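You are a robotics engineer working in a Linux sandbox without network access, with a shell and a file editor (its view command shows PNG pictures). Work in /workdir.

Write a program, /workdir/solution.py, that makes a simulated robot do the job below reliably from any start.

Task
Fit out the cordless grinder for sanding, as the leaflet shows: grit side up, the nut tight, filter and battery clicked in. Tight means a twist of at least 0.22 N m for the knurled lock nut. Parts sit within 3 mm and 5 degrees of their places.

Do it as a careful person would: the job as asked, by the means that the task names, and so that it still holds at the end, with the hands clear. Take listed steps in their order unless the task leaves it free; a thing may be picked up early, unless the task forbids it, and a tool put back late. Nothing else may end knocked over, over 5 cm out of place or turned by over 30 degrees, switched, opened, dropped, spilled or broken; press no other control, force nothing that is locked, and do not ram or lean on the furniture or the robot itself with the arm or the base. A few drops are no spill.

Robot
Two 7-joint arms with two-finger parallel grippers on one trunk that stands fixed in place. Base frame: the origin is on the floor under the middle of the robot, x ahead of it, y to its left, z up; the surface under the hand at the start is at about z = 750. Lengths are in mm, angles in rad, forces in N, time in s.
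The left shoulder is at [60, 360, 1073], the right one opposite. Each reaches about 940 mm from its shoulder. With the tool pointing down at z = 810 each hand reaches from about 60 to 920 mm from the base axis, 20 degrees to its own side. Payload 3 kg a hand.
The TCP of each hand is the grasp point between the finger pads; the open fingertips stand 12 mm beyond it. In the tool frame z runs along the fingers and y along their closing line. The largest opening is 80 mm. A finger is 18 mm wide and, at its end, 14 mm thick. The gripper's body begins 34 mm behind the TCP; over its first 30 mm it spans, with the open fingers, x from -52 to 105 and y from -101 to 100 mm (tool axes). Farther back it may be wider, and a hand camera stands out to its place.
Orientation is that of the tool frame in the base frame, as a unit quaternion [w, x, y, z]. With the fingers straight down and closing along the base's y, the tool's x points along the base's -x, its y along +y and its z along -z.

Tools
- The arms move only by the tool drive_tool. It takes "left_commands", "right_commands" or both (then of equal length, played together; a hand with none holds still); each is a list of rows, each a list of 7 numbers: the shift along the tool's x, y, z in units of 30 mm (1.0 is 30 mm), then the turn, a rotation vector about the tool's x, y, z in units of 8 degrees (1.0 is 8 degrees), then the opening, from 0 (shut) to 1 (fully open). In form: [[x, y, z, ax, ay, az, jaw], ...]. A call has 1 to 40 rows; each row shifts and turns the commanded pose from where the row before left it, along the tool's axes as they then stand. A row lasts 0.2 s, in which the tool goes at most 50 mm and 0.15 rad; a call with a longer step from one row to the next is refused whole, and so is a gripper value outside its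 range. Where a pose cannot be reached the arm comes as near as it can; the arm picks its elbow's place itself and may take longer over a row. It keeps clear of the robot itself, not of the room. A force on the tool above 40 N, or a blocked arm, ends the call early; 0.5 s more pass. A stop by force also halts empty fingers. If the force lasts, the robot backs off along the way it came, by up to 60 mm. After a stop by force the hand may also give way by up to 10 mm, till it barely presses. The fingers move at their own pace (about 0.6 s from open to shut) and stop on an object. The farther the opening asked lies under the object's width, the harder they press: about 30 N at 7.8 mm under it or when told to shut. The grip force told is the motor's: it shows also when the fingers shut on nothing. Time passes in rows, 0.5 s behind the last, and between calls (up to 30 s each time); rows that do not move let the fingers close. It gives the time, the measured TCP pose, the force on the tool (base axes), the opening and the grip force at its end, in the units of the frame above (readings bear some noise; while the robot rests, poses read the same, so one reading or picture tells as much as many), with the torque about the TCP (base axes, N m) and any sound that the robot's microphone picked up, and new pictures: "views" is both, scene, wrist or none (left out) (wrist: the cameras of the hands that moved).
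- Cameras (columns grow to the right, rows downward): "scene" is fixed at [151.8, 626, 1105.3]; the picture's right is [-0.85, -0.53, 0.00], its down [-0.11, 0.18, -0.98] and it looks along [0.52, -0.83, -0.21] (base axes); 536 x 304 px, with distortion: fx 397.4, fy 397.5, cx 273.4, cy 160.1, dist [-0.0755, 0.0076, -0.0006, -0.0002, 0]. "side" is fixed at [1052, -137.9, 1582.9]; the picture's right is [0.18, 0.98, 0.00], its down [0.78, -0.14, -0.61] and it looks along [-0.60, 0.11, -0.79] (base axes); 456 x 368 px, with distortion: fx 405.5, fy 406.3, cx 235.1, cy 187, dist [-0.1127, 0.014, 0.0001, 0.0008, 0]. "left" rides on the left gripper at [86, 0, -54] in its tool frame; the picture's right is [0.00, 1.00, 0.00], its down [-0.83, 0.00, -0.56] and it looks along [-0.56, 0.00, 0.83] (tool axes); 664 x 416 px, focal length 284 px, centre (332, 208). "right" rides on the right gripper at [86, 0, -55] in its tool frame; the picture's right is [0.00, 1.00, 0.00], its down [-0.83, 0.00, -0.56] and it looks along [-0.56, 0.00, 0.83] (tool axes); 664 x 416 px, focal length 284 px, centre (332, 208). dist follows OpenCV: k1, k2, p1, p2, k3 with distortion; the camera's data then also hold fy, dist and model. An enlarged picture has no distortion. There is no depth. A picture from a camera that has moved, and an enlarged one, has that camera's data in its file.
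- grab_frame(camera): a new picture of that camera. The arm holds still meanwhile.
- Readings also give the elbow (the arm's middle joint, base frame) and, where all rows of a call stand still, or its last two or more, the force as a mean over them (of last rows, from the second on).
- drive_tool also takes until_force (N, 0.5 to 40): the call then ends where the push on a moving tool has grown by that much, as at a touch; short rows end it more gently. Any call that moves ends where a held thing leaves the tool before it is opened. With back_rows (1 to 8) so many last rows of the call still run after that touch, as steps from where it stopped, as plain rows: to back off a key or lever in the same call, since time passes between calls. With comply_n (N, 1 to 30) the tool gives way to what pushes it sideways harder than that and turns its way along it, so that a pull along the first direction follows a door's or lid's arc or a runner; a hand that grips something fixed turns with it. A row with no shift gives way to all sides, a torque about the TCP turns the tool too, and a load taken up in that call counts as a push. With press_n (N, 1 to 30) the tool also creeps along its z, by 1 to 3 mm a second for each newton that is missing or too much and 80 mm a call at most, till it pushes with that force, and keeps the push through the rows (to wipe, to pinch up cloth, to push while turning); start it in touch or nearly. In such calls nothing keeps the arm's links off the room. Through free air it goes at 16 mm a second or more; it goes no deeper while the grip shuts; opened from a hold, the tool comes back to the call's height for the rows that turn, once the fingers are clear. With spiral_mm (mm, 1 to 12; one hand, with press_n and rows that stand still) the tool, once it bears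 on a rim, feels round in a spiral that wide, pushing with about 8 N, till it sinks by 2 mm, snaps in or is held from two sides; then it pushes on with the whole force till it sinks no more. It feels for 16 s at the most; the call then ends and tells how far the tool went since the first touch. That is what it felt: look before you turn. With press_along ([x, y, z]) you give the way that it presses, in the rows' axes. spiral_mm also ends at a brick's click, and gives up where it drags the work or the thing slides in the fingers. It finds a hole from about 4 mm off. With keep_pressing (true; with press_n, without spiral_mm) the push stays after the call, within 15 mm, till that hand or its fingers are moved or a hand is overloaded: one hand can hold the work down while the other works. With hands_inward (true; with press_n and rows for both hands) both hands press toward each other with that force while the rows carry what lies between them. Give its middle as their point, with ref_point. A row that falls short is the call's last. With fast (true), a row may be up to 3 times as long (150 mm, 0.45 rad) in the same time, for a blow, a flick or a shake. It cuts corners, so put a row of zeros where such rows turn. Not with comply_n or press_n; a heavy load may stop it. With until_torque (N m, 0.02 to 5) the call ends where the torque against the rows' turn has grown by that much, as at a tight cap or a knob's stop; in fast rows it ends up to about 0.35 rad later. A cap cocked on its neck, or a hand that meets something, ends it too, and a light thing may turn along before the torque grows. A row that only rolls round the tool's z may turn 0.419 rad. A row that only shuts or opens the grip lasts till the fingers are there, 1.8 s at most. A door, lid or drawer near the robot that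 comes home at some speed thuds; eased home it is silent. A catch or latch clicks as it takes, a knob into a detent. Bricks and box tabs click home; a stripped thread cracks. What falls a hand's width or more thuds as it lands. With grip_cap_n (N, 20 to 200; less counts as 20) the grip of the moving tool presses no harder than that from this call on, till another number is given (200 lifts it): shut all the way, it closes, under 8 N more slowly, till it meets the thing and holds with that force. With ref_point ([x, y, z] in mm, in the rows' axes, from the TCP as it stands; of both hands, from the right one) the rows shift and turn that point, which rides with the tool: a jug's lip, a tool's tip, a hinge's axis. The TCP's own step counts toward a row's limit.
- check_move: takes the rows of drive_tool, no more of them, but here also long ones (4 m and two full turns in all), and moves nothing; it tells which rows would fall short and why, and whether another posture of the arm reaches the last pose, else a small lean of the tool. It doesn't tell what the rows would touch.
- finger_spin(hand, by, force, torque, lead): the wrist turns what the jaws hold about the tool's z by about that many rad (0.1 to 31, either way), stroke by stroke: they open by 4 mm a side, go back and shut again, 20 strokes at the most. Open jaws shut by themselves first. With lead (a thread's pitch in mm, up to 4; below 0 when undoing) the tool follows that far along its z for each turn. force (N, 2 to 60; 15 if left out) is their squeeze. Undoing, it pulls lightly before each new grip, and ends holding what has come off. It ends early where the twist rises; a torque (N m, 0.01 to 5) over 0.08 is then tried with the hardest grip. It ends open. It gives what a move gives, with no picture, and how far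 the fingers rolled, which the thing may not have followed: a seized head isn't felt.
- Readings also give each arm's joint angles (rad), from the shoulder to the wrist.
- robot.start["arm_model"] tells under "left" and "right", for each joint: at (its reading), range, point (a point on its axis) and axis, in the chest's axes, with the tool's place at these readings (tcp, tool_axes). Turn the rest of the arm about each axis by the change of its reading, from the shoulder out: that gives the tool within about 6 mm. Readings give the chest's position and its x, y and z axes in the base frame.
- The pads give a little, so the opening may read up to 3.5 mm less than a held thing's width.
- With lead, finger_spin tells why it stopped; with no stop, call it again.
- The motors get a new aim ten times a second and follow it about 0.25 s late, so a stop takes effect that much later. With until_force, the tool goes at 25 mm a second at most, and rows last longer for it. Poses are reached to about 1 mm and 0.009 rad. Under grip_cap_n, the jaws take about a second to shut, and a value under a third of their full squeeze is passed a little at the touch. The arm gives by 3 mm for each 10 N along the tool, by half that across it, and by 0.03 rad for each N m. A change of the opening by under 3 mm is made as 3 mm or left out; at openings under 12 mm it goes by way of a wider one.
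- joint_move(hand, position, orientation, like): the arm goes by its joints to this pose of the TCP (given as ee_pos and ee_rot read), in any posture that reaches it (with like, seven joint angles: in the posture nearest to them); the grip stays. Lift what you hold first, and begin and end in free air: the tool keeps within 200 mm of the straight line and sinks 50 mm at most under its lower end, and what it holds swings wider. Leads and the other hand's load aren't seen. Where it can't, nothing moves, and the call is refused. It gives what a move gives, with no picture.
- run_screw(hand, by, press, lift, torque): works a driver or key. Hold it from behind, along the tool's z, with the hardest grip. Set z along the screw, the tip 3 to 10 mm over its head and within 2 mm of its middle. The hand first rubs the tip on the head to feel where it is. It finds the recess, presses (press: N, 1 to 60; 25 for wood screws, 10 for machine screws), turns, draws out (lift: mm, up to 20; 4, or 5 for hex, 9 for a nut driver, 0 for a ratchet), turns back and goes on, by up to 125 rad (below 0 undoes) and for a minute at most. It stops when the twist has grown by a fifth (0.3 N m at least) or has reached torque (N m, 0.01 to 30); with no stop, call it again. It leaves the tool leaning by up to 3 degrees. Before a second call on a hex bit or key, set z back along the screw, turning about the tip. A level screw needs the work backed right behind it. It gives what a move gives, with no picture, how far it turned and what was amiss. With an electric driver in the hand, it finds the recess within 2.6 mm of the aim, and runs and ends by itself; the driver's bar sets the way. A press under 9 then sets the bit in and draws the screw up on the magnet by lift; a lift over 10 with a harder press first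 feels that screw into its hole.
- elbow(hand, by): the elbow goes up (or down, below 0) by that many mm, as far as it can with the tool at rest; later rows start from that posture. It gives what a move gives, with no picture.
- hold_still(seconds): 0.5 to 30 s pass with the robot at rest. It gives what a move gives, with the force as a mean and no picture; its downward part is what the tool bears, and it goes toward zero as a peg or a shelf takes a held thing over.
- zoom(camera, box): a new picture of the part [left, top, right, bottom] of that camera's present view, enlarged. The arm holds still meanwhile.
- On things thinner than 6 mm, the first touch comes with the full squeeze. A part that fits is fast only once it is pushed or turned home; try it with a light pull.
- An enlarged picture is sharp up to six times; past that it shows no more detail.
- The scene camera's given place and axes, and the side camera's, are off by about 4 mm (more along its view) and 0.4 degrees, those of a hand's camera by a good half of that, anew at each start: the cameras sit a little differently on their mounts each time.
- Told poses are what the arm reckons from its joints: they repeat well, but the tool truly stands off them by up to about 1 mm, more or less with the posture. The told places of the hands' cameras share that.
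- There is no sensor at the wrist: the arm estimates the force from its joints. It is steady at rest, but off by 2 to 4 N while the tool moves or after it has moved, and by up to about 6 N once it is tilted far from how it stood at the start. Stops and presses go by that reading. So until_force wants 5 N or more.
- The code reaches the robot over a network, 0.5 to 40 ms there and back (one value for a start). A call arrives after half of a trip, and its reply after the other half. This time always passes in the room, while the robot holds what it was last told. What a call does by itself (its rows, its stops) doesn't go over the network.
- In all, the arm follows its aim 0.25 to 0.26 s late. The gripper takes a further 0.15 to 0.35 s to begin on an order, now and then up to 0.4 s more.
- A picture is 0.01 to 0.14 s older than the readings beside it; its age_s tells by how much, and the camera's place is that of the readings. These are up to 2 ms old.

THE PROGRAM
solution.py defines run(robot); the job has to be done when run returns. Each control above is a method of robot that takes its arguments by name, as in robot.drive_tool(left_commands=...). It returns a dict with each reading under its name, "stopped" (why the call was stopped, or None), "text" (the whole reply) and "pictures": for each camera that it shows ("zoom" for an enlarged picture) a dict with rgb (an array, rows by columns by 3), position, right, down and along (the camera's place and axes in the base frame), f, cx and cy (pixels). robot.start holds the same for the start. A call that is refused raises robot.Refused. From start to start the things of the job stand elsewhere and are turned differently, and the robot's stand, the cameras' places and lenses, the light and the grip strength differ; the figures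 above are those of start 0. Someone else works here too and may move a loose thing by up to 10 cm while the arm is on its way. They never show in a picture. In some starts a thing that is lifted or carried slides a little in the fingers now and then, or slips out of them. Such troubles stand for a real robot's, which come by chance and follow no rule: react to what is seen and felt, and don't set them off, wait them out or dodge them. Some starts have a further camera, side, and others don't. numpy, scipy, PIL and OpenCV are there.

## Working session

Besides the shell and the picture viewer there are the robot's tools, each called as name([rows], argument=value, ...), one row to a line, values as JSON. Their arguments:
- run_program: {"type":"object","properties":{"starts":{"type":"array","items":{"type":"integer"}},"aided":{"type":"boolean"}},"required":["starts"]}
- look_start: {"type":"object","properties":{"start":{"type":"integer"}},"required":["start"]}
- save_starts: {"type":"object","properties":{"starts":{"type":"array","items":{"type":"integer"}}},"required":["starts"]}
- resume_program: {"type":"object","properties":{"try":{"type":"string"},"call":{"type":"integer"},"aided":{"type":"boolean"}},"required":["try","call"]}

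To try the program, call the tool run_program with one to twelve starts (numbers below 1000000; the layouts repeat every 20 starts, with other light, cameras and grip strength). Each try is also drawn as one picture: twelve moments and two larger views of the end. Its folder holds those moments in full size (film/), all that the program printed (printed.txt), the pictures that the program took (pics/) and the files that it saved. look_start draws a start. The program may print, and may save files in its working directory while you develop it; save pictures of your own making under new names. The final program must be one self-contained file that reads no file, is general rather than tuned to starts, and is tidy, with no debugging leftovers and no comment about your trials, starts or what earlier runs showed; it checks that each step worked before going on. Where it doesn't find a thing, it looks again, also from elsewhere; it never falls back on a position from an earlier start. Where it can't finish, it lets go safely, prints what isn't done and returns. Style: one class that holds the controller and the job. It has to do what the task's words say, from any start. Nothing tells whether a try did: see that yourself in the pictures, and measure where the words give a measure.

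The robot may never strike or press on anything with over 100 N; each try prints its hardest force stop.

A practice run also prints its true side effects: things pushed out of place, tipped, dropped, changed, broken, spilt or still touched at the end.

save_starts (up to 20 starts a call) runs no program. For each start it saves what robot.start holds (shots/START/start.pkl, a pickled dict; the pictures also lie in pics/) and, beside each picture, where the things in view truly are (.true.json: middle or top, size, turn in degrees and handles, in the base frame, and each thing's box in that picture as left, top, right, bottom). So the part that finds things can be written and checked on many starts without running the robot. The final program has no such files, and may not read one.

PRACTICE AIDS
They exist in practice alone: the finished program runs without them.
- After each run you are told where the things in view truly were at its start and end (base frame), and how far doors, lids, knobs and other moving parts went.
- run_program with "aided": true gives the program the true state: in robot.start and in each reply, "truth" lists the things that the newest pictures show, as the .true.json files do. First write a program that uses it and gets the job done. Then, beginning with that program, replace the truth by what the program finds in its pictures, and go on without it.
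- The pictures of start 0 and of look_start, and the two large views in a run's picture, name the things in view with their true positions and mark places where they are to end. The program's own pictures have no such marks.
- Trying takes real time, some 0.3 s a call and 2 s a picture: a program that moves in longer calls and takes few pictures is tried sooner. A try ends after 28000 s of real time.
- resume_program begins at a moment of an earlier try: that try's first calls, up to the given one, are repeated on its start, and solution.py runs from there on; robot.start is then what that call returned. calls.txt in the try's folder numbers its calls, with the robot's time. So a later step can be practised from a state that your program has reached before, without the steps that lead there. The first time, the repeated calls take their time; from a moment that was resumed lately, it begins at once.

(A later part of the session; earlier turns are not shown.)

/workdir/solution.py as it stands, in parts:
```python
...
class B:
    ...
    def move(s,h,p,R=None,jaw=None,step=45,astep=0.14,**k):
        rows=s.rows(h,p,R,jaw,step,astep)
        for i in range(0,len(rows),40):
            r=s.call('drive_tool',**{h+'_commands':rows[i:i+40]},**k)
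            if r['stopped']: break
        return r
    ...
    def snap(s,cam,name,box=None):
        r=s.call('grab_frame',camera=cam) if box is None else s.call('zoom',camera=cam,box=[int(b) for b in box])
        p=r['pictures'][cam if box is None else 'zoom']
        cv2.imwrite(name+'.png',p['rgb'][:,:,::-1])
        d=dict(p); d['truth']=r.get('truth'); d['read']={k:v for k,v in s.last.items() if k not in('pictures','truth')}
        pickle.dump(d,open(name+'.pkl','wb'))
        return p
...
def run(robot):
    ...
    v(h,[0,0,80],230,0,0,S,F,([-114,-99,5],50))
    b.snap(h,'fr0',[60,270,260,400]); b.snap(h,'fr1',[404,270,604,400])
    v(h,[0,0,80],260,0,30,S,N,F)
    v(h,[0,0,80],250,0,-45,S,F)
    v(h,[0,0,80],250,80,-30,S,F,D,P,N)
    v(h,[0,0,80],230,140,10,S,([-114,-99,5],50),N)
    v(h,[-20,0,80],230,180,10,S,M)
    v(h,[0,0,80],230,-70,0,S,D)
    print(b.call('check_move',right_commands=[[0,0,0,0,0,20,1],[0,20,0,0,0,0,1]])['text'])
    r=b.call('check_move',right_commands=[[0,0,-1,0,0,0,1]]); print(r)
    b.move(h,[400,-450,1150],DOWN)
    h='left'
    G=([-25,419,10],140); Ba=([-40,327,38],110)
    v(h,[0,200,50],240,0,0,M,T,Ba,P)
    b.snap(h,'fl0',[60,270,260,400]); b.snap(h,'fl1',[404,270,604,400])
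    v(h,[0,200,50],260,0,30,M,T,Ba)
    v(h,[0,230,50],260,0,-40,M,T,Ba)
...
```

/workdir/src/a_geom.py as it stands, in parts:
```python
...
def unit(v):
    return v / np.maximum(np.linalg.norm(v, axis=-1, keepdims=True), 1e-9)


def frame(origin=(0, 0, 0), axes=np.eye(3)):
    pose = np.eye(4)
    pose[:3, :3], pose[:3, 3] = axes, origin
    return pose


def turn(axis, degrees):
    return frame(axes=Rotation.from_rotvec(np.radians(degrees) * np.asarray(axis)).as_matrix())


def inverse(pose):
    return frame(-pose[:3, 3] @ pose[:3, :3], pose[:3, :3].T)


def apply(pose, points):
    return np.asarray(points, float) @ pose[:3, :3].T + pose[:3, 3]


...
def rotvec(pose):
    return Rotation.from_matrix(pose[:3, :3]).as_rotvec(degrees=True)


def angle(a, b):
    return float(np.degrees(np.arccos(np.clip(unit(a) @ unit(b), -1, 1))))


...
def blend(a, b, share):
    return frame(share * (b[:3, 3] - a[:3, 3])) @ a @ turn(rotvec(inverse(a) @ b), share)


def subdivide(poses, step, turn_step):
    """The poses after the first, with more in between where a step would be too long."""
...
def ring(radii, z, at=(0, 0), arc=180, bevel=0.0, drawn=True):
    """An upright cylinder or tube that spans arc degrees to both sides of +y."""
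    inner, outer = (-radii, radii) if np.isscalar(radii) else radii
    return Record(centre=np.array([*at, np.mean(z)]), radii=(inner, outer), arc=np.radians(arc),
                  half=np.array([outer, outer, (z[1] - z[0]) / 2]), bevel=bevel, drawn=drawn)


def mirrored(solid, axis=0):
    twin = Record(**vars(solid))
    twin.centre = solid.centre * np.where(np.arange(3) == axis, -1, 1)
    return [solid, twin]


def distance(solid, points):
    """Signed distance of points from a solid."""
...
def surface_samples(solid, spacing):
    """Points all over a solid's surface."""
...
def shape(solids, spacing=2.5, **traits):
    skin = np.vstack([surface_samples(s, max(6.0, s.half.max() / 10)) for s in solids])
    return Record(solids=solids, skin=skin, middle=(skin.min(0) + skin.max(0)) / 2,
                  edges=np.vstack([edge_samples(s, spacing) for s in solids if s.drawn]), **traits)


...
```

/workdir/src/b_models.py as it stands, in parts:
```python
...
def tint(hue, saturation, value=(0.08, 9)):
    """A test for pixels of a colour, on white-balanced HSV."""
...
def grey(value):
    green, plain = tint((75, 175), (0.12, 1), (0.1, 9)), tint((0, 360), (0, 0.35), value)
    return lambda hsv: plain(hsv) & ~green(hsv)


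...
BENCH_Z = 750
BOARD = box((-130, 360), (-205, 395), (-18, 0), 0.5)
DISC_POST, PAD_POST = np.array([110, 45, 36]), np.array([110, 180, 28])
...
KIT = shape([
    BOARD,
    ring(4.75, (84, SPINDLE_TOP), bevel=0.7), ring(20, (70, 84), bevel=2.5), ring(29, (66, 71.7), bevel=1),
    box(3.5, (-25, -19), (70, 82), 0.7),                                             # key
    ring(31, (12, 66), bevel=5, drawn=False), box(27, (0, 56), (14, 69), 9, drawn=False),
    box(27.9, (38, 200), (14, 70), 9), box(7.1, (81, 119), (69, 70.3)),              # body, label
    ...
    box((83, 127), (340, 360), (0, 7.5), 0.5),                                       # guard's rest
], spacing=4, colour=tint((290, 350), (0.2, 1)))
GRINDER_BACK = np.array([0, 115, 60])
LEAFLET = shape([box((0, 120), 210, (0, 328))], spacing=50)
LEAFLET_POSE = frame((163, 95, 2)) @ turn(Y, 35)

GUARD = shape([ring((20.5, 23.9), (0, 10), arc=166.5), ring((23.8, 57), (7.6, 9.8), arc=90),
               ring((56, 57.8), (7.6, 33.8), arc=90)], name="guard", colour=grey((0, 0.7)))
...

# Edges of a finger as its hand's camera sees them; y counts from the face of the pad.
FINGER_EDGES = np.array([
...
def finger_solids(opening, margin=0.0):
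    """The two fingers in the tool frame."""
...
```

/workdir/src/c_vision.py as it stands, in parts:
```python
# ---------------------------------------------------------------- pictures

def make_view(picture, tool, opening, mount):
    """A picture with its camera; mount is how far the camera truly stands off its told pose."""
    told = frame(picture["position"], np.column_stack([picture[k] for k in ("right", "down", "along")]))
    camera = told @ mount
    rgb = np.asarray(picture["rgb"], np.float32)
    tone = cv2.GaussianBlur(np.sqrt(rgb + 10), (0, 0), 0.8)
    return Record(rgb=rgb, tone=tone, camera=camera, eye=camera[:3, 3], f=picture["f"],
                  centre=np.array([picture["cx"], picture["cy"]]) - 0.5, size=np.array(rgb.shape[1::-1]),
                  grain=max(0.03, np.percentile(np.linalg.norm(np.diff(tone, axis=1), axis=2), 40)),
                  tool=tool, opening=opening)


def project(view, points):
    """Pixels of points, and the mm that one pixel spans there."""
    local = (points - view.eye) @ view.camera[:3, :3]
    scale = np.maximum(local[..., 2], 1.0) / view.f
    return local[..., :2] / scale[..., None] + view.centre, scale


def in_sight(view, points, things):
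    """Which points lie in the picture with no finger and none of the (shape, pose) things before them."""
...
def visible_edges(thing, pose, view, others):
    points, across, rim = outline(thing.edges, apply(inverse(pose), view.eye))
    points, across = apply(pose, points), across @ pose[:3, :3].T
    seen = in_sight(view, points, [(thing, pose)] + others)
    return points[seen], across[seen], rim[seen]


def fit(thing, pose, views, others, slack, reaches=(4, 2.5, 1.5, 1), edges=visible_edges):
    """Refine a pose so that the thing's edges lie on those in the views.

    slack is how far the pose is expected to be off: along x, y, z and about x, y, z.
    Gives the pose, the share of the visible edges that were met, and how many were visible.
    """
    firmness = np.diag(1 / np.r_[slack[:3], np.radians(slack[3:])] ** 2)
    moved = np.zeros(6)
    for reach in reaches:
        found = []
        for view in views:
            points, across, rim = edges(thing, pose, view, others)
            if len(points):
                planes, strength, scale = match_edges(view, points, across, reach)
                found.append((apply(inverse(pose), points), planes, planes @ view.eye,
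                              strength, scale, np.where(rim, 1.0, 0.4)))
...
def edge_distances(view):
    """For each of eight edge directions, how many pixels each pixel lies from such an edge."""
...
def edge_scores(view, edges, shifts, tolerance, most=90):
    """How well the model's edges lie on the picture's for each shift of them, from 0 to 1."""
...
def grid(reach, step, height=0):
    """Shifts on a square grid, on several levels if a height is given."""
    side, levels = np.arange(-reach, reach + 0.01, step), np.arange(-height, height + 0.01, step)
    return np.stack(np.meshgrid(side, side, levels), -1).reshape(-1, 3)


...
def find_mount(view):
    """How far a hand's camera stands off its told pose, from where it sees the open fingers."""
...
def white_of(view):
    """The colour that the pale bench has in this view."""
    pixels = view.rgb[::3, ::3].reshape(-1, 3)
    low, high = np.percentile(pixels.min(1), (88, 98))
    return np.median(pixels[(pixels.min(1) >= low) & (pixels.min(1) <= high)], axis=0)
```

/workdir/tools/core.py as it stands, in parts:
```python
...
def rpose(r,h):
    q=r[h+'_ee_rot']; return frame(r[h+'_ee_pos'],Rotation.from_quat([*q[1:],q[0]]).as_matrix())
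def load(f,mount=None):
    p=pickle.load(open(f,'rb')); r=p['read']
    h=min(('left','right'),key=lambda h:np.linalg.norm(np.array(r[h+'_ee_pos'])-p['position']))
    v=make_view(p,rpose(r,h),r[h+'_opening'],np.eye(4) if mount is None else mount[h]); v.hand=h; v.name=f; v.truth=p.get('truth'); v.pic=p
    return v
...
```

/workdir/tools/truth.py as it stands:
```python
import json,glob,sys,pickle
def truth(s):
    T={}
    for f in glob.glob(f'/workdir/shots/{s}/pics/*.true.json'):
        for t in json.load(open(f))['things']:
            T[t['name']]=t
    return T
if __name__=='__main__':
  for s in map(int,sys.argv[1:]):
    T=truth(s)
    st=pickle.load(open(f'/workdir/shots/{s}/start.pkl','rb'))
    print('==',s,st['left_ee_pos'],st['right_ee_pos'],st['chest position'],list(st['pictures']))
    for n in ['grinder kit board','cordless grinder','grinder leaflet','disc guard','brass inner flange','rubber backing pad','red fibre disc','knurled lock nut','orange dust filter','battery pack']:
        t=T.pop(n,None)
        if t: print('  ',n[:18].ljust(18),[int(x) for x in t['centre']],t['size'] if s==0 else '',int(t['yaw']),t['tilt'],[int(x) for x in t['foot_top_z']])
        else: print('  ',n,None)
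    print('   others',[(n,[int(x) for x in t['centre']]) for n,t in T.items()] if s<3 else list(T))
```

```bash
cd /workdir; python3 - <<'E'
s=open('src/b_models.py').read()
s=s.replace("tint((75, 175), (0.12, 1), (0.1, 9)), tint((0, 360), (0, 0.35), value)","tint((75, 175), (0.065, 1), (0.2, 9)), tint((0, 360), (0, 0.33), value)")
s=s.replace("spacing=4, colour=tint((290, 350), (0.2, 1)))\nGRINDER_BACK = np.array([0, 115, 60])","spacing=4)\nPURPLE = tint((262, 345), (0.11, 1), (0.15, 9))\nPURPLE_MIDDLE = np.array([0, 110, 60])")
a=s.index('GUARD = shape'); b=s.index('# Edges of a finger')
s=s[:a]+'''# rests: how a part lies on a flat top; leans: how it may tip over the board's edge;
# period: the turn about its z after which it looks the same (0 for round parts).
FLAT = [np.eye(4)]
ANY_FACE = [turn(X, a) for a in (0, 90, 180, 270)] + [turn(Y, 90), turn(Y, -90)]
ORANGE = tint((15, 36), (0.42, 1), (0.15, 9))
GUARD = shape([ring((20.5, 23.9), (0, 10), arc=166.5), ring((23.8, 57), (7.6, 9.8), arc=90),
               ring((56, 57.8), (7.6, 33.8), arc=90)],
              name="guard", colour=grey((0, 0.78)), rests=FLAT + [turn(X, -13)], leans=(12, 24), period=360)
FLANGE = shape([ring((5.2, 15), (-4.5, 4.5), bevel=0.8)], 1.5,
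               name="flange", colour=tint((39, 66), (0.15, 1)), rests=FLAT, leans=(40, 52, 64, 76), period=0)
PAD = shape([ring((5.2, 49.9), (10, 14), bevel=0.8), ring((5.2, 20), (0, 10.5), drawn=False)],
            name="backing pad", colour=grey((0, 0.95)), rests=FLAT, leans=(12, 24), period=0)
DISC = shape([ring((5.6, 49.9), (0, 1.5))],
             name="fibre disc", colour=tint((-10, 24), (0.15, 0.8)), rests=FLAT, leans=(12, 24), period=0)
NUT = shape([ring((5.3, 17.4), (-6, 6), bevel=0.3)], 1.5,
            name="lock nut", colour=grey((0.1, 9)), rests=FLAT, leans=(30, 42, 54, 66), period=0)
FILTER = shape([box(32, 22, (34.5, 36.5), 0.5), *mirrored(box((29.7, 32), 22, (0, 36), 0.5)),
                box(4, 15, (35, 49), 1.2)],
               name="filter", colour=ORANGE, rests=ANY_FACE, leans=(20,), period=180)
BATTERY = shape([box(28, 21, 38, 1.5), box(15.1, (-27, -18), (-33, 14), 1.5), box(13, (20, 21.2), (17, 31))],
                name="battery", colour=grey((0, 0.78)), rests=ANY_FACE, leans=(11, 22), period=360,
                button=np.array([(x, 21.6, z) for x in (-9, 0, 9) for z in (21, 24, 27)]))

'''+s[b:]
s+='''# The rest of the hand: body, wrist, counterweight, camera and its bracket.
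HAND_SKIN = np.vstack([surface_samples(solid, spacing) for solid, spacing in [
    (box(21, 101, (-95, -34), 5), 6), (box(28, 99, (-160, -85), 8), 14), (ring(34, (-112, -80)), 12),
    (ring(46, (-190, -108)), 16), (box((-52, -21), 17, (-83, -46)), 6),
    (box((68, 105), 15, (-84, -46), 8), 6), (box((21, 70), 7, (-98, -64)), 12)]])
CAMERA = frame((86, 0, -54.5), np.column_stack([Y, (-0.827, 0, -0.562), (-0.562, 0, 0.827)]))
DOWN = turn(Y, 180)


'''
open('src/b_models.py','w').write(s)
s=open('src/c_vision.py').read()
s=s.replace("reaches=(4, 2.5, 1.5, 1), edges=visible_edges):","reaches=(4, 2.5, 1.5, 1, 0.7), edges=visible_edges, axes=np.eye(3)):")
s=s.replace("along x, y, z and about x, y, z.","along the three axes and about them.")
s=s.replace("    firmness = np.diag(1 / np.r_[slack[:3], np.radians(slack[3:])] ** 2)\n","    both = np.kron(np.eye(2), axes)\n    firmness = both / np.r_[slack[:3], np.radians(slack[3:])] ** 2 @ both.T\n")
s=s.replace("def make_view(picture, tool, opening, mount):","def make_view(picture, tool, opening, mount=np.eye(4), white=200.0):")
s=s.replace("    return Record(rgb=rgb, tone=tone,","    hsv = cv2.cvtColor(cv2.GaussianBlur(rgb / np.float32(white), (0, 0), 1.2), cv2.COLOR_RGB2HSV)\n    return Record(rgb=rgb, tone=tone, hsv=hsv,")
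s+='''def colour_share(colour, points, views, others):
    """The share of the points in sight that show the colour, or None if none is in sight."""
    hits = []
    for view in views:
        column, row = project(view, points[in_sight(view, points, others)])[0].round().astype(int).T
        hits += list(colour(view.hsv[row, column]))
    return float(np.mean(hits)) if hits else None


def rate(thing, found, views, others):
    """Add to a fit its merit: edges met, in the right colours."""
    found.merit = found.support * min(1.0, found.count / 30)
    if hasattr(thing, "colour"):
        share = colour_share(thing.colour, apply(found.pose, thing.skin), views, others) or 0
        found.merit *= min(1.0, 0.3 + 1.4 * share)
    if hasattr(thing, "button"):
        facing = [v for v in views if angle(v.eye - found.pose[:3, 3], found.pose[:3, 1]) < 72]
        share = colour_share(ORANGE, apply(found.pose, thing.button), facing, others)
        found.merit *= 1.0 if share is None else 0.75 + 0.3 * share
    return found


def best_pose(thing, guesses, views, others, slack, tolerance, tries=6, axes=np.eye(3)):
    """Score (pose, shifts) guesses coarsely, refine the most promising ones and give the best."""
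    sparse = Record(edges=thing.edges[::len(thing.edges) // 250 * 2 + 1], solids=thing.solids)
    ranked = []
    for pose, shifts in guesses:
        scores = sum(edge_scores(view, visible_edges(sparse, pose, view, []), shifts, tolerance) for view in views)
        ranked.append((scores.max(), frame(shifts[scores.argmax()]) @ pose))
    ranked.sort(key=lambda entry: -entry[0])
    reaches = np.geomspace(1.6 * tolerance, 0.7, 6)
    fits = [fit(thing, pose, views, others, slack, reaches, axes=axes) for _, pose in ranked[:tries]]
    return max((rate(thing, found, views, others) for found in fits), key=lambda found: found.merit)


def find_kit(views):
    """The kit's pose, searched about the largest purple patch."""
    patches = []
    for view in views:
        mask = cv2.morphologyEx(np.uint8(PURPLE(view.hsv)), cv2.MORPH_OPEN, np.ones((3, 3)))
        _, _, stats, middles = cv2.connectedComponentsWithStats(cv2.dilate(mask, np.ones((7, 7))))
        for area, pixel in zip(stats[1:, 4], middles[1:]):
            ray = view.camera[:3, :3] @ np.r_[(pixel - view.centre) / view.f, 1]
            patches.append((area, view.eye + ray * (BENCH_Z + 18 + PURPLE_MIDDLE[2] - view.eye[2]) / ray[2]))
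    if not patches:
        return Record(merit=0.0)
    place = max(patches, key=lambda patch: patch[0])[1]
    guesses = [(frame(place) @ turn(Z, yaw) @ frame(-PURPLE_MIDDLE), grid(48, 4, 4)) for yaw in range(0, 360, 4)]
    return best_pose(KIT, guesses, views, [], (10, 10, 10, 0.05, 0.05, 5), 4, tries=3)


def resting_guesses(thing, kit, spot, reach, step):
    """The ways in which a part can lie on the board or the bench near a spot of the kit's frame."""
    beyond = np.abs(spot[:2] - BOARD.centre[:2]) - BOARD.half[:2]
    outward = np.eye(3)[beyond.argmax()] * np.sign(spot - BOARD.centre)
    leans = (0,) + (thing.leans if abs(beyond.max()) < reach + np.ptp(thing.skin, axis=0).max() / 2 else ())
    yaws = range(0, 360, 15) if thing.period else (0,)
    skin = thing.skin[::len(thing.skin) // 300 * 2 + 1]
    for rest, yaw, lean in itertools.product(thing.rests, yaws, leans):
        pose = frame(spot * (1, 1, 0)) @ turn(np.cross(Z, outward), lean) @ turn(Z, yaw) @ rest @ frame(-thing.middle)
        points, shifts = apply(pose, skin), grid(reach, step)
        on_board = (np.abs(points[:, :2] + shifts[:, None, :2] - BOARD.centre[:2]) < BOARD.half[:2]).all(2)
        shifts[:, 2] = (np.where(on_board, 0, -18) - points[:, 2]).max(1)
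        yield kit @ pose, shifts @ kit[:3, :3].T


def likely_spots(thing, kit, view, others, most):
    """Spots of the kit's frame where the view shows the part's colour on nothing that is known."""
    cell, size = 4, np.ptp(thing.skin, axis=0)
    cells = np.stack(np.meshgrid(np.arange(-290, 230, cell), np.arange(-270, 550, cell), 0.0), -1)[:, :, 0]
    cells[..., 2] = size.min() / 2 - 18 * (distance(BOARD, cells) > 1)
    points = apply(kit, cells.reshape(-1, 3))
    shown = in_sight(view, points, others)
    column, row = project(view, points[shown])[0].round().astype(int).T
    near_edges = (edge_distances(view)[:, row, column] < 0.6 * size.max()).mean(0)
    chance = np.zeros(len(points), np.float32)
    chance[shown] = thing.colour(view.hsv[row, column]) * near_edges ** 2
    chance = cv2.GaussianBlur(chance.reshape(cells.shape[:2]), (0, 0), size.max() / 4.5 / cell)
    chance /= 1 + (np.maximum(distance(BOARD, cells * (1, 1, 0)), 0) / 160) ** 2
    spots = []
    while len(spots) < most and chance.max() > 0.1:
        spots.append(cells.reshape(-1, 3)[chance.argmax()])
        chance[np.abs(cells - spots[-1])[..., :2].max(-1) < 34] = 0
    return spots


def find_resting(thing, kit, spots, views, others, reach):
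    step = 2 if np.ptp(thing.skin) < 50 else 4
    guesses = (guess for spot in spots for guess in resting_guesses(thing, kit, spot, reach, step))
    return best_pose(thing, guesses, views, others, (5, 5, 1.5, 4, 4, 10), 0.75 * step, tries=10)


'''
open('src/c_vision.py','w').write(s)
E
cat > src/d_plan.py <<'E'
# ---------------------------------------------------------------- room and reach

SIDES = {"left": 1, "right": -1}
REST_JOINTS = [0.0, -0.6, 0.0, 2.4, 0.0, 1.3, 0.0]
# The bench, and the room that the hand leaves to other people's things beside the board.
BENCH = Record(solids=[box((-500, 450), (-300, 1200), (-60, -18)), box((-130, 300), (532, 1200), (-18, 86)),
                       box((-110, 300), (660, 1200), (-18, 270))])


def room(points, things, limit=25.0):
    """The least distance from the points to the (shape, pose) things, up to a limit."""
    for thing, pose in things:
        local = apply(inverse(pose), points)
        low, high = local.min(0), local.max(0)
        for solid in thing.solids:
            reach = solid.half + max(limit, 0)
            if (low < solid.centre + reach).all() and (high > solid.centre - reach).all():
                near = local[local[:, 2] < solid.centre[2] + reach[2]]
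                limit = min(limit, distance(solid, near).min())
    return limit


def arm_posture(hand, tool):
    """Roughly where the wrist's joints and the elbow stand for a tool pose, and the wrist's angles."""
    shoulder = np.array([60, 360 * SIDES[hand], 1073])
    along, wrist = tool[:3, 2], apply(tool, (0, 0, -207))
    joint = wrist
    for _ in range(3):
        span, line = np.linalg.norm(joint - shoulder), unit(joint - shoulder)
        ahead = np.clip((span ** 2 + 327 ** 2 - 393 ** 2) / (2 * span), -326, 326)
        elbow = shoulder + ahead * line + np.sqrt(327 ** 2 - ahead ** 2) * unit(Z - line[2] * line)
        back = unit(np.cross(along, np.cross(elbow - wrist, along)))
        joint = wrist + 88 * back
    roll = SIDES[hand] * np.degrees(np.arctan2(back @ tool[:3, 1], back @ tool[:3, 0]))
    return Record(span=np.linalg.norm(joint - shoulder), roll=(roll + 225) % 360 - 225,
                  bend=np.degrees(np.arctan2((elbow - joint) @ back, (joint - elbow) @ along)),
                  links=np.array([wrist, wrist - 35 * along, joint, joint + 65 * np.cross(along, back),
                                  0.7 * joint + 0.3 * elbow, 0.35 * joint + 0.65 * elbow, elbow]))


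def strain(hand, tool):
    """How awkward a tool pose is for an arm; infinite where it is out of reach."""
    arm = arm_posture(hand, tool)
    if not (250 < arm.span < 712 and -195 < arm.roll < 105 and -15 < arm.bend < 165):
        return np.inf
    return (max(0, arm.span - 660) / 10 + max(0, 25 - arm.bend) / 5
            + max(0, abs(arm.roll + 45) - 120) / 10 + abs(arm.roll) / 200)


def aim(target, way, lean):
    """The tool pose whose camera looks at a point from this far, leaning forward from straight down."""
    camera = turn(Y, 34 - lean) @ DOWN @ frame(axes=CAMERA[:3, :3])
    pose = frame(target) @ camera @ frame(-way * Z) @ inverse(CAMERA)
    return frame(pose[:3, 3]) @ turn(Y, 34 - lean) @ DOWN


E
cat > src/e_job.py <<'E'
class GrinderJob:
    """Drives the robot through the job.  A step that fails raises RuntimeError with the reason."""

    def __init__(self, robot):
        self.robot = robot
        self.reading = dict(robot.start)
        self.hand = "right"
        self.jaw = {hand: 80.0 for hand in SIDES}
        self.cameras = {hand: {} for hand in SIDES}
        self.kit = None
        self.parts = {}   # name: (part, its pose in the kit's frame)
        self.held = None  # (part, its pose in the tool frame)

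    # ------------------------------------------------------------ moving

    def call(self, control, **arguments):
        reply = getattr(self.robot, control)(**arguments)
        self.reading.update(reply)
        return reply

    @property
    def tool(self):
        w, x, y, z = self.reading[self.hand + "_ee_rot"]
        return frame(self.reading[self.hand + "_ee_pos"], Rotation.from_quat([x, y, z, w]).as_matrix())

    @property
    def opening(self):
        return self.reading[self.hand + "_opening"]

    def rows(self, poses):
        """The commands that take the hand from each pose to the next."""
        steps = [inverse(a) @ b for a, b in zip(poses, poses[1:])]
        return {self.hand + "_commands":
                [np.r_[step[:3, 3] / 30, rotvec(step) / 8, self.jaw[self.hand] / 80].tolist() for step in steps]}

    def drive(self, *poses, step=40, turn_step=7.5, **options):
        """Go in straight lines through the poses."""
        path = [self.tool] + subdivide([self.tool, *poses], step, turn_step)
        for first in range(0, len(path) - 1, 40):
            reply = self.call("drive_tool", **self.rows(path[first:first + 41]), **options)
            if reply["stopped"]:
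                break
        return reply

    def go(self, pose, **options):
        """Go straight to a pose and make sure that the hand got there."""
        for _ in range(2):
            stopped = self.drive(pose, **options)["stopped"]
            way, sweep = gap(self.tool, pose)
            if stopped:
                raise RuntimeError(stopped)
            if way < 3 and sweep < 2:
                return
        raise RuntimeError(f"the {self.hand} hand fell short by {way:.0f} mm and {sweep:.0f} degrees")

    def grip(self, opening, **options):
        self.jaw[self.hand] = opening
        return self.drive(self.tool, self.tool, self.tool, **options)

    def things(self, but=None):
        """All that is known to stand about, as (shape, pose)."""
        if self.kit is None:
            return []
        fixed = [(KIT, np.eye(4)), (LEAFLET, LEAFLET_POSE)]
        return [(thing, self.kit @ pose) for thing, pose in fixed + list(self.parts.values()) if thing is not but]

    def body_room(self, hand, tool):
        """Free room about the hand's body and the forearm."""
        things = self.things() + [(BENCH, self.kit)]
        return min(room(apply(tool, HAND_SKIN), things), room(arm_posture(hand, tool).links, things, 85) - 60)

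    def finger_room(self, tool, opening, but=None):
        skin = np.vstack([surface_samples(solid, 5) for solid in finger_solids(opening)])
        return room(apply(tool, skin), self.things(but) + [(BENCH, self.kit)])

    def room_at(self, tool):
        """Free room about the whole hand and what it holds."""
        free = min(self.body_room(self.hand, tool), self.finger_room(tool, self.opening))
        if self.held:
            part, pose = self.held
            free = min(free, room(apply(tool @ pose, part.skin), self.things() + [(BENCH, self.kit)]))
        return free

    def in_reach(self, poses):
        path = [self.tool] + subdivide([self.tool, *poses], 1000, 60)
        return "fall short" not in self.call("check_move", **self.rows(path))["text"]

    def routes(self, goal):
        """Ways to a pose: straight, then ever higher and nearer to the robot, turning either way round."""
        start = self.tool
        yield [goal]
        for rise, back in itertools.product((0, 50, 110, 180), (0, 80, 160)):
            top = max(start[2, 3], goal[2, 3]) + rise
            first, last = (frame((top - pose[2, 3]) * Z) @ pose for pose in (start, goal))
            for flip in (0, 180):
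                yield [first, frame(-back * X) @ blend(first, last, 0.5) @ turn(Z, flip), last, goal]

    def travel(self, goal):
        """Go to a pose by a way on which nothing is touched."""
        needed = min(15, self.room_at(self.tool) - 1, self.room_at(goal) - 1)
        for route in self.routes(goal):
            way = subdivide([self.tool, *route], 15, 8)
            if (all(strain(self.hand, pose) < np.inf for pose in way[2:])
                    and all(self.room_at(pose) >= needed for pose in way) and self.in_reach(route)):
                for pose in route:
                    if max(gap(self.tool, pose)) > 1:
                        self.go(pose, step=25 if self.held else 40)
                return
        raise RuntimeError(f"no free way for the {self.hand} hand")

    def park(self):
        """Take the working hand out of the way, with its arm in an easy posture."""
        rest = frame((400, 380 * SIDES[self.hand], 1150)) @ DOWN
        if gap(self.tool, rest)[0] > 20:
            self.travel(rest)
        if abs(self.reading[self.hand + "_joint angles"][2]) > 0.6:
            self.call("joint_move", hand=self.hand, position=rest[:3, 3].tolist(), orientation=[0, 0, 1, 0],
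                      like=REST_JOINTS)

    def use(self, hand):
        if hand != self.hand:
            self.park()
            self.hand = hand

    # ------------------------------------------------------------ looking

    def picture(self, around=None):
        """A view from the working hand, enlarged around the given points if there are any."""
        if around is None:
            picture = self.call("grab_frame", camera=self.hand)["pictures"][self.hand]
        else:
            whole = self.robot.start["pictures"][self.hand]
            size = np.array(whole["rgb"].shape[1::-1])
            local = apply(inverse(self.tool @ CAMERA), around)
            pixels = np.clip(whole["f"] * local[:, :2] / np.maximum(local[:, 2:], 20) + size / 2, 0, size)
            half = size / 2 * np.clip(((np.ptp(pixels, axis=0) + 40) / size).max(), 0.2, 1)
            middle = np.clip((pixels.min(0) + pixels.max(0)) / 2, half, size - half)
            corners = np.r_[middle - half, middle + half].round().astype(int).tolist()
            picture = self.call("zoom", camera=self.hand, box=corners)["pictures"]["zoom"]
        return make_view(picture, self.tool, self.opening, **self.cameras[self.hand])

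    def set_up(self):
        """Calibrate both hand cameras and find the grinder."""
        for x, y in ((540, 190), (470, 260), (580, 140)):
            views = []
            for self.hand, side in SIDES.items():
                self.go(frame((x, side * y, 1110)) @ turn(Y, 10) @ DOWN)
                view = self.picture()
                mount, support = find_mount(view)
                if support > 0.6 and not self.cameras[self.hand]:
                    self.cameras[self.hand] = {"mount": mount, "white": white_of(view)}
                views.append(self.picture())
            found = find_kit(views)
            if found.merit > 0.5 and all(self.cameras.values()):
                self.kit = found.pose
                self.parts = {PAD.name: (PAD, frame(PAD_POST)), DISC.name: (DISC, frame(DISC_POST))}
                return
        raise RuntimeError("the grinder was not found")

    def look_at(self, spot, way=330, lean=15):
        """Bring the camera of the nearer hand over a spot of the kit's frame."""
        pose = aim(apply(self.kit, spot), way, lean)
        self.use(min(SIDES, key=lambda hand: strain(hand, pose) + 2 * (hand != self.hand)))
        self.travel(pose)

    def spot_part(self, part, view):
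        """Search a view for a part and confirm it in an enlarged picture."""
        others = self.things(but=part)
        spots = likely_spots(part, self.kit, view, others, 5 if part.period else 30)
        if not spots:
            return None
        found = find_resting(part, self.kit, spots, [view], others, 24)
        if found.merit < 0.35:
            return None
        close = self.picture(apply(found.pose, part.skin))
        found = find_resting(part, self.kit, [apply(inverse(self.kit) @ found.pose, part.middle)], [close], others, 12)
        found.view = close
        return found if found.merit > 0.45 else None

E
cat > dev/wrap.py <<'E'


# ======== dev only
import pickle as _pk, time as _time, traceback as _tb, zlib as _z
np.set_printoptions(precision=2, suppress=True, linewidth=170)
class Rec:
    def __init__(s,robot): s.r=robot; s.start=robot.start; s.Refused=robot.Refused; s.log=[]; s.truth={}; s.note(robot.start); s.t0=_time.time(); s.tcall=0; s.out=[]
    def note(s,r):
        for t in r.get('truth') or []: s.truth[t['name']]=t
    def __getattr__(s,n):
        def f(**k):
            t=_time.time()
            try: r=getattr(s.r,n)(**k)
            except s.Refused as e: s.log.append((n,k,str(e))); s.say('REFUSED',n,str(e)[:200]); raise
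            s.tcall+=_time.time()-t
            s.log.append((n,k,r)); s.note(r)
            return r
        return f
    def say(s,*a): s.out.append('[%d] '%len(s.log)+' '.join(str(x) for x in a))
    def save(s):
        if getattr(s.r,'replay',0): print('\n'.join(s.out)); return
        def slim(r):
            if isinstance(r,str): return r
            r=dict(r); r['pictures']={c:{k:v for k,v in p.items() if k!='rgb'} for c,p in (r.get('pictures') or {}).items()}; return r
        _pk.dump((slim(s.start),[(n,k,slim(r)) for n,k,r in s.log]),open('rec.pkl','wb'))
        s.say('real %.0f s, in calls %.0f'%(_time.time()-s.t0,s.tcall))
        open('log.txt','w').write('\n'.join(s.out)+'\n')
TN={'guard':'disc guard','flange':'brass inner flange','backing pad':'rubber backing pad','fibre disc':'red fibre disc','lock nut':'knurled lock nut','filter':'orange dust filter','battery':'battery pack'}
def cmp(rb,part,f):
    t=rb.truth.get(TN[part.name])
    if f is None: return 'None'
    c=apply(f.pose,part.middle); fw=-f.pose[:3,1]
    return '%s merit %.2f at %s yaw %.1f tilt %.1f'%(part.name,f.merit,c,np.degrees(np.arctan2(fw[1],fw[0])),angle(f.pose[:3,2],Z))+(' | err %s true yaw %s tilt %s'%(c-t['centre'],t['yaw'],t['tilt']) if t else '')
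def run(robot):
    rb=Rec(robot)
    try: main(rb)
    except Exception: print(_tb.format_exc()[-900:]); rb.say(_tb.format_exc())
    finally: rb.save()
E
cat > dev/m_survey.py <<'E'
def main(rb):
    j=GrinderJob(rb); j.set_up(); rb.say('kit',j.kit[:3,3],rotvec(j.kit))
    j.use('left')
    for spot,parts in [((20,370,0),(BATTERY,GUARD)),((-60,120,0),(FLANGE,)),((-20,-90,0),(FILTER,NUT,FLANGE))]:
        j.look_at(spot); v=j.picture(); rb.say(j.hand,j.reading[j.hand+'_joint angles'],vars(arm_posture(j.hand,j.tool)).get('bend')/57.3,arm_posture(j.hand,j.tool).roll/57.3)
        for p in parts:
            t=_time.time(); f=j.spot_part(p,v); rb.say(p.name,'%.1fs'%(_time.time()-t),cmp(rb,p,f))
            if f: j.parts[p.name]=(p,inverse(j.kit)@f.pose)
E
cat > tools/build.sh <<'E'
#!/bin/bash
cd /workdir
if [ -z "$1" ]; then cat src/*.py > solution.py; else cat src/*.py dev/wrap.py dev/$1.py > solution.py; fi
python3 -c "import ast;ast.parse(open('/workdir/solution.py').read())" && wc -l solution.py
E
chmod +x tools/build.sh; tools/build.sh m_survey
cd tools; cat > t_kit.py <<'E'
from core import *
from truth import truth
for s in range(0,40,5):
    st=pickle.load(open(f'/workdir/shots/{s}/start.pkl','rb')); T=truth(s)
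    kit=frame(np.array(T['red fibre disc']['centre'])*[1,1,0]+[-110,-45,768]); V=[]
    for h in('left','right'):
        v=make_view(st['pictures'][h],rpose(st,h),st[h+'_opening'])
        V.append(make_view(st['pictures'][h],rpose(st,h),st[h+'_opening'],find_mount(v)[0],white_of(v)))
    t=time.time(); f=find_kit(V); d=inverse(kit)@f.pose; print(s,f.merit,d[:3,3],rotvec(d),time.time()-t, [(arm_posture(h,rpose(st,h)).roll/57.3,st[h+'_joint angles'][6]) for h in SIDES])
E
python3 t_kit.py
```

```text
832 solution.py
0 0.7322741734607146 [-0.21 -0.52  1.16] [-0.04  0.01  0.1 ] 2.455803394317627 [(np.float64(0.2407546000615916), 0.251), (np.float64(0.2772797967056474), 0.234)]
5 0.6833017762217849 [ 0.26  1.42 -0.58] [ 0.03 -0.01 -0.05] 2.436858892440796 [(np.float64(0.01677705374019161), 0.021), (np.float64(0.4186643738352822), 0.422)]
10 0.7158498700682423 [ 0.73  0.79 -1.16] [ 0.02 -0.    0.09] 2.653986930847168 [(np.float64(0.30820373966566345), 0.274), (np.float64(0.4046248456555399), 0.391)]
15 0.7460732943128009 [-0.19  1.04  0.31] [0.06 0.02 0.3 ] 2.4306445121765137 [(np.float64(0.27965890131502774), 0.264), (np.float64(0.28128186179812137), 0.284)]
20 0.6876728916814455 [ 0.14  0.2  -0.45] [-0.01  0.    0.5 ] 2.126091957092285 [(np.float64(0.20044413930759458), 0.194), (np.float64(0.14657981359461758), 0.145)]
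25 0.7025966046281329 [1.18 0.02 0.35] [0.   0.   0.17] 1.7770636081695557 [(np.float64(0.06758360680499369), 0.056), (np.float64(-0.5930114198295204), -0.593)]
30 0.736228294495774 [1.06 0.27 0.63] [-0.   -0.03  0.12] 2.5136420726776123 [(np.float64(0.22348570116544705), 0.19), (np.float64(0.29016816900481074), 0.258)]
35 0.7263609436194279 [-0.48  0.58  1.23] [0.03 0.   0.05] 2.6211354732513428 [(np.float64(0.07266181126086581), 0.058), (np.float64(0.4667892575320239), 0.445)]
```

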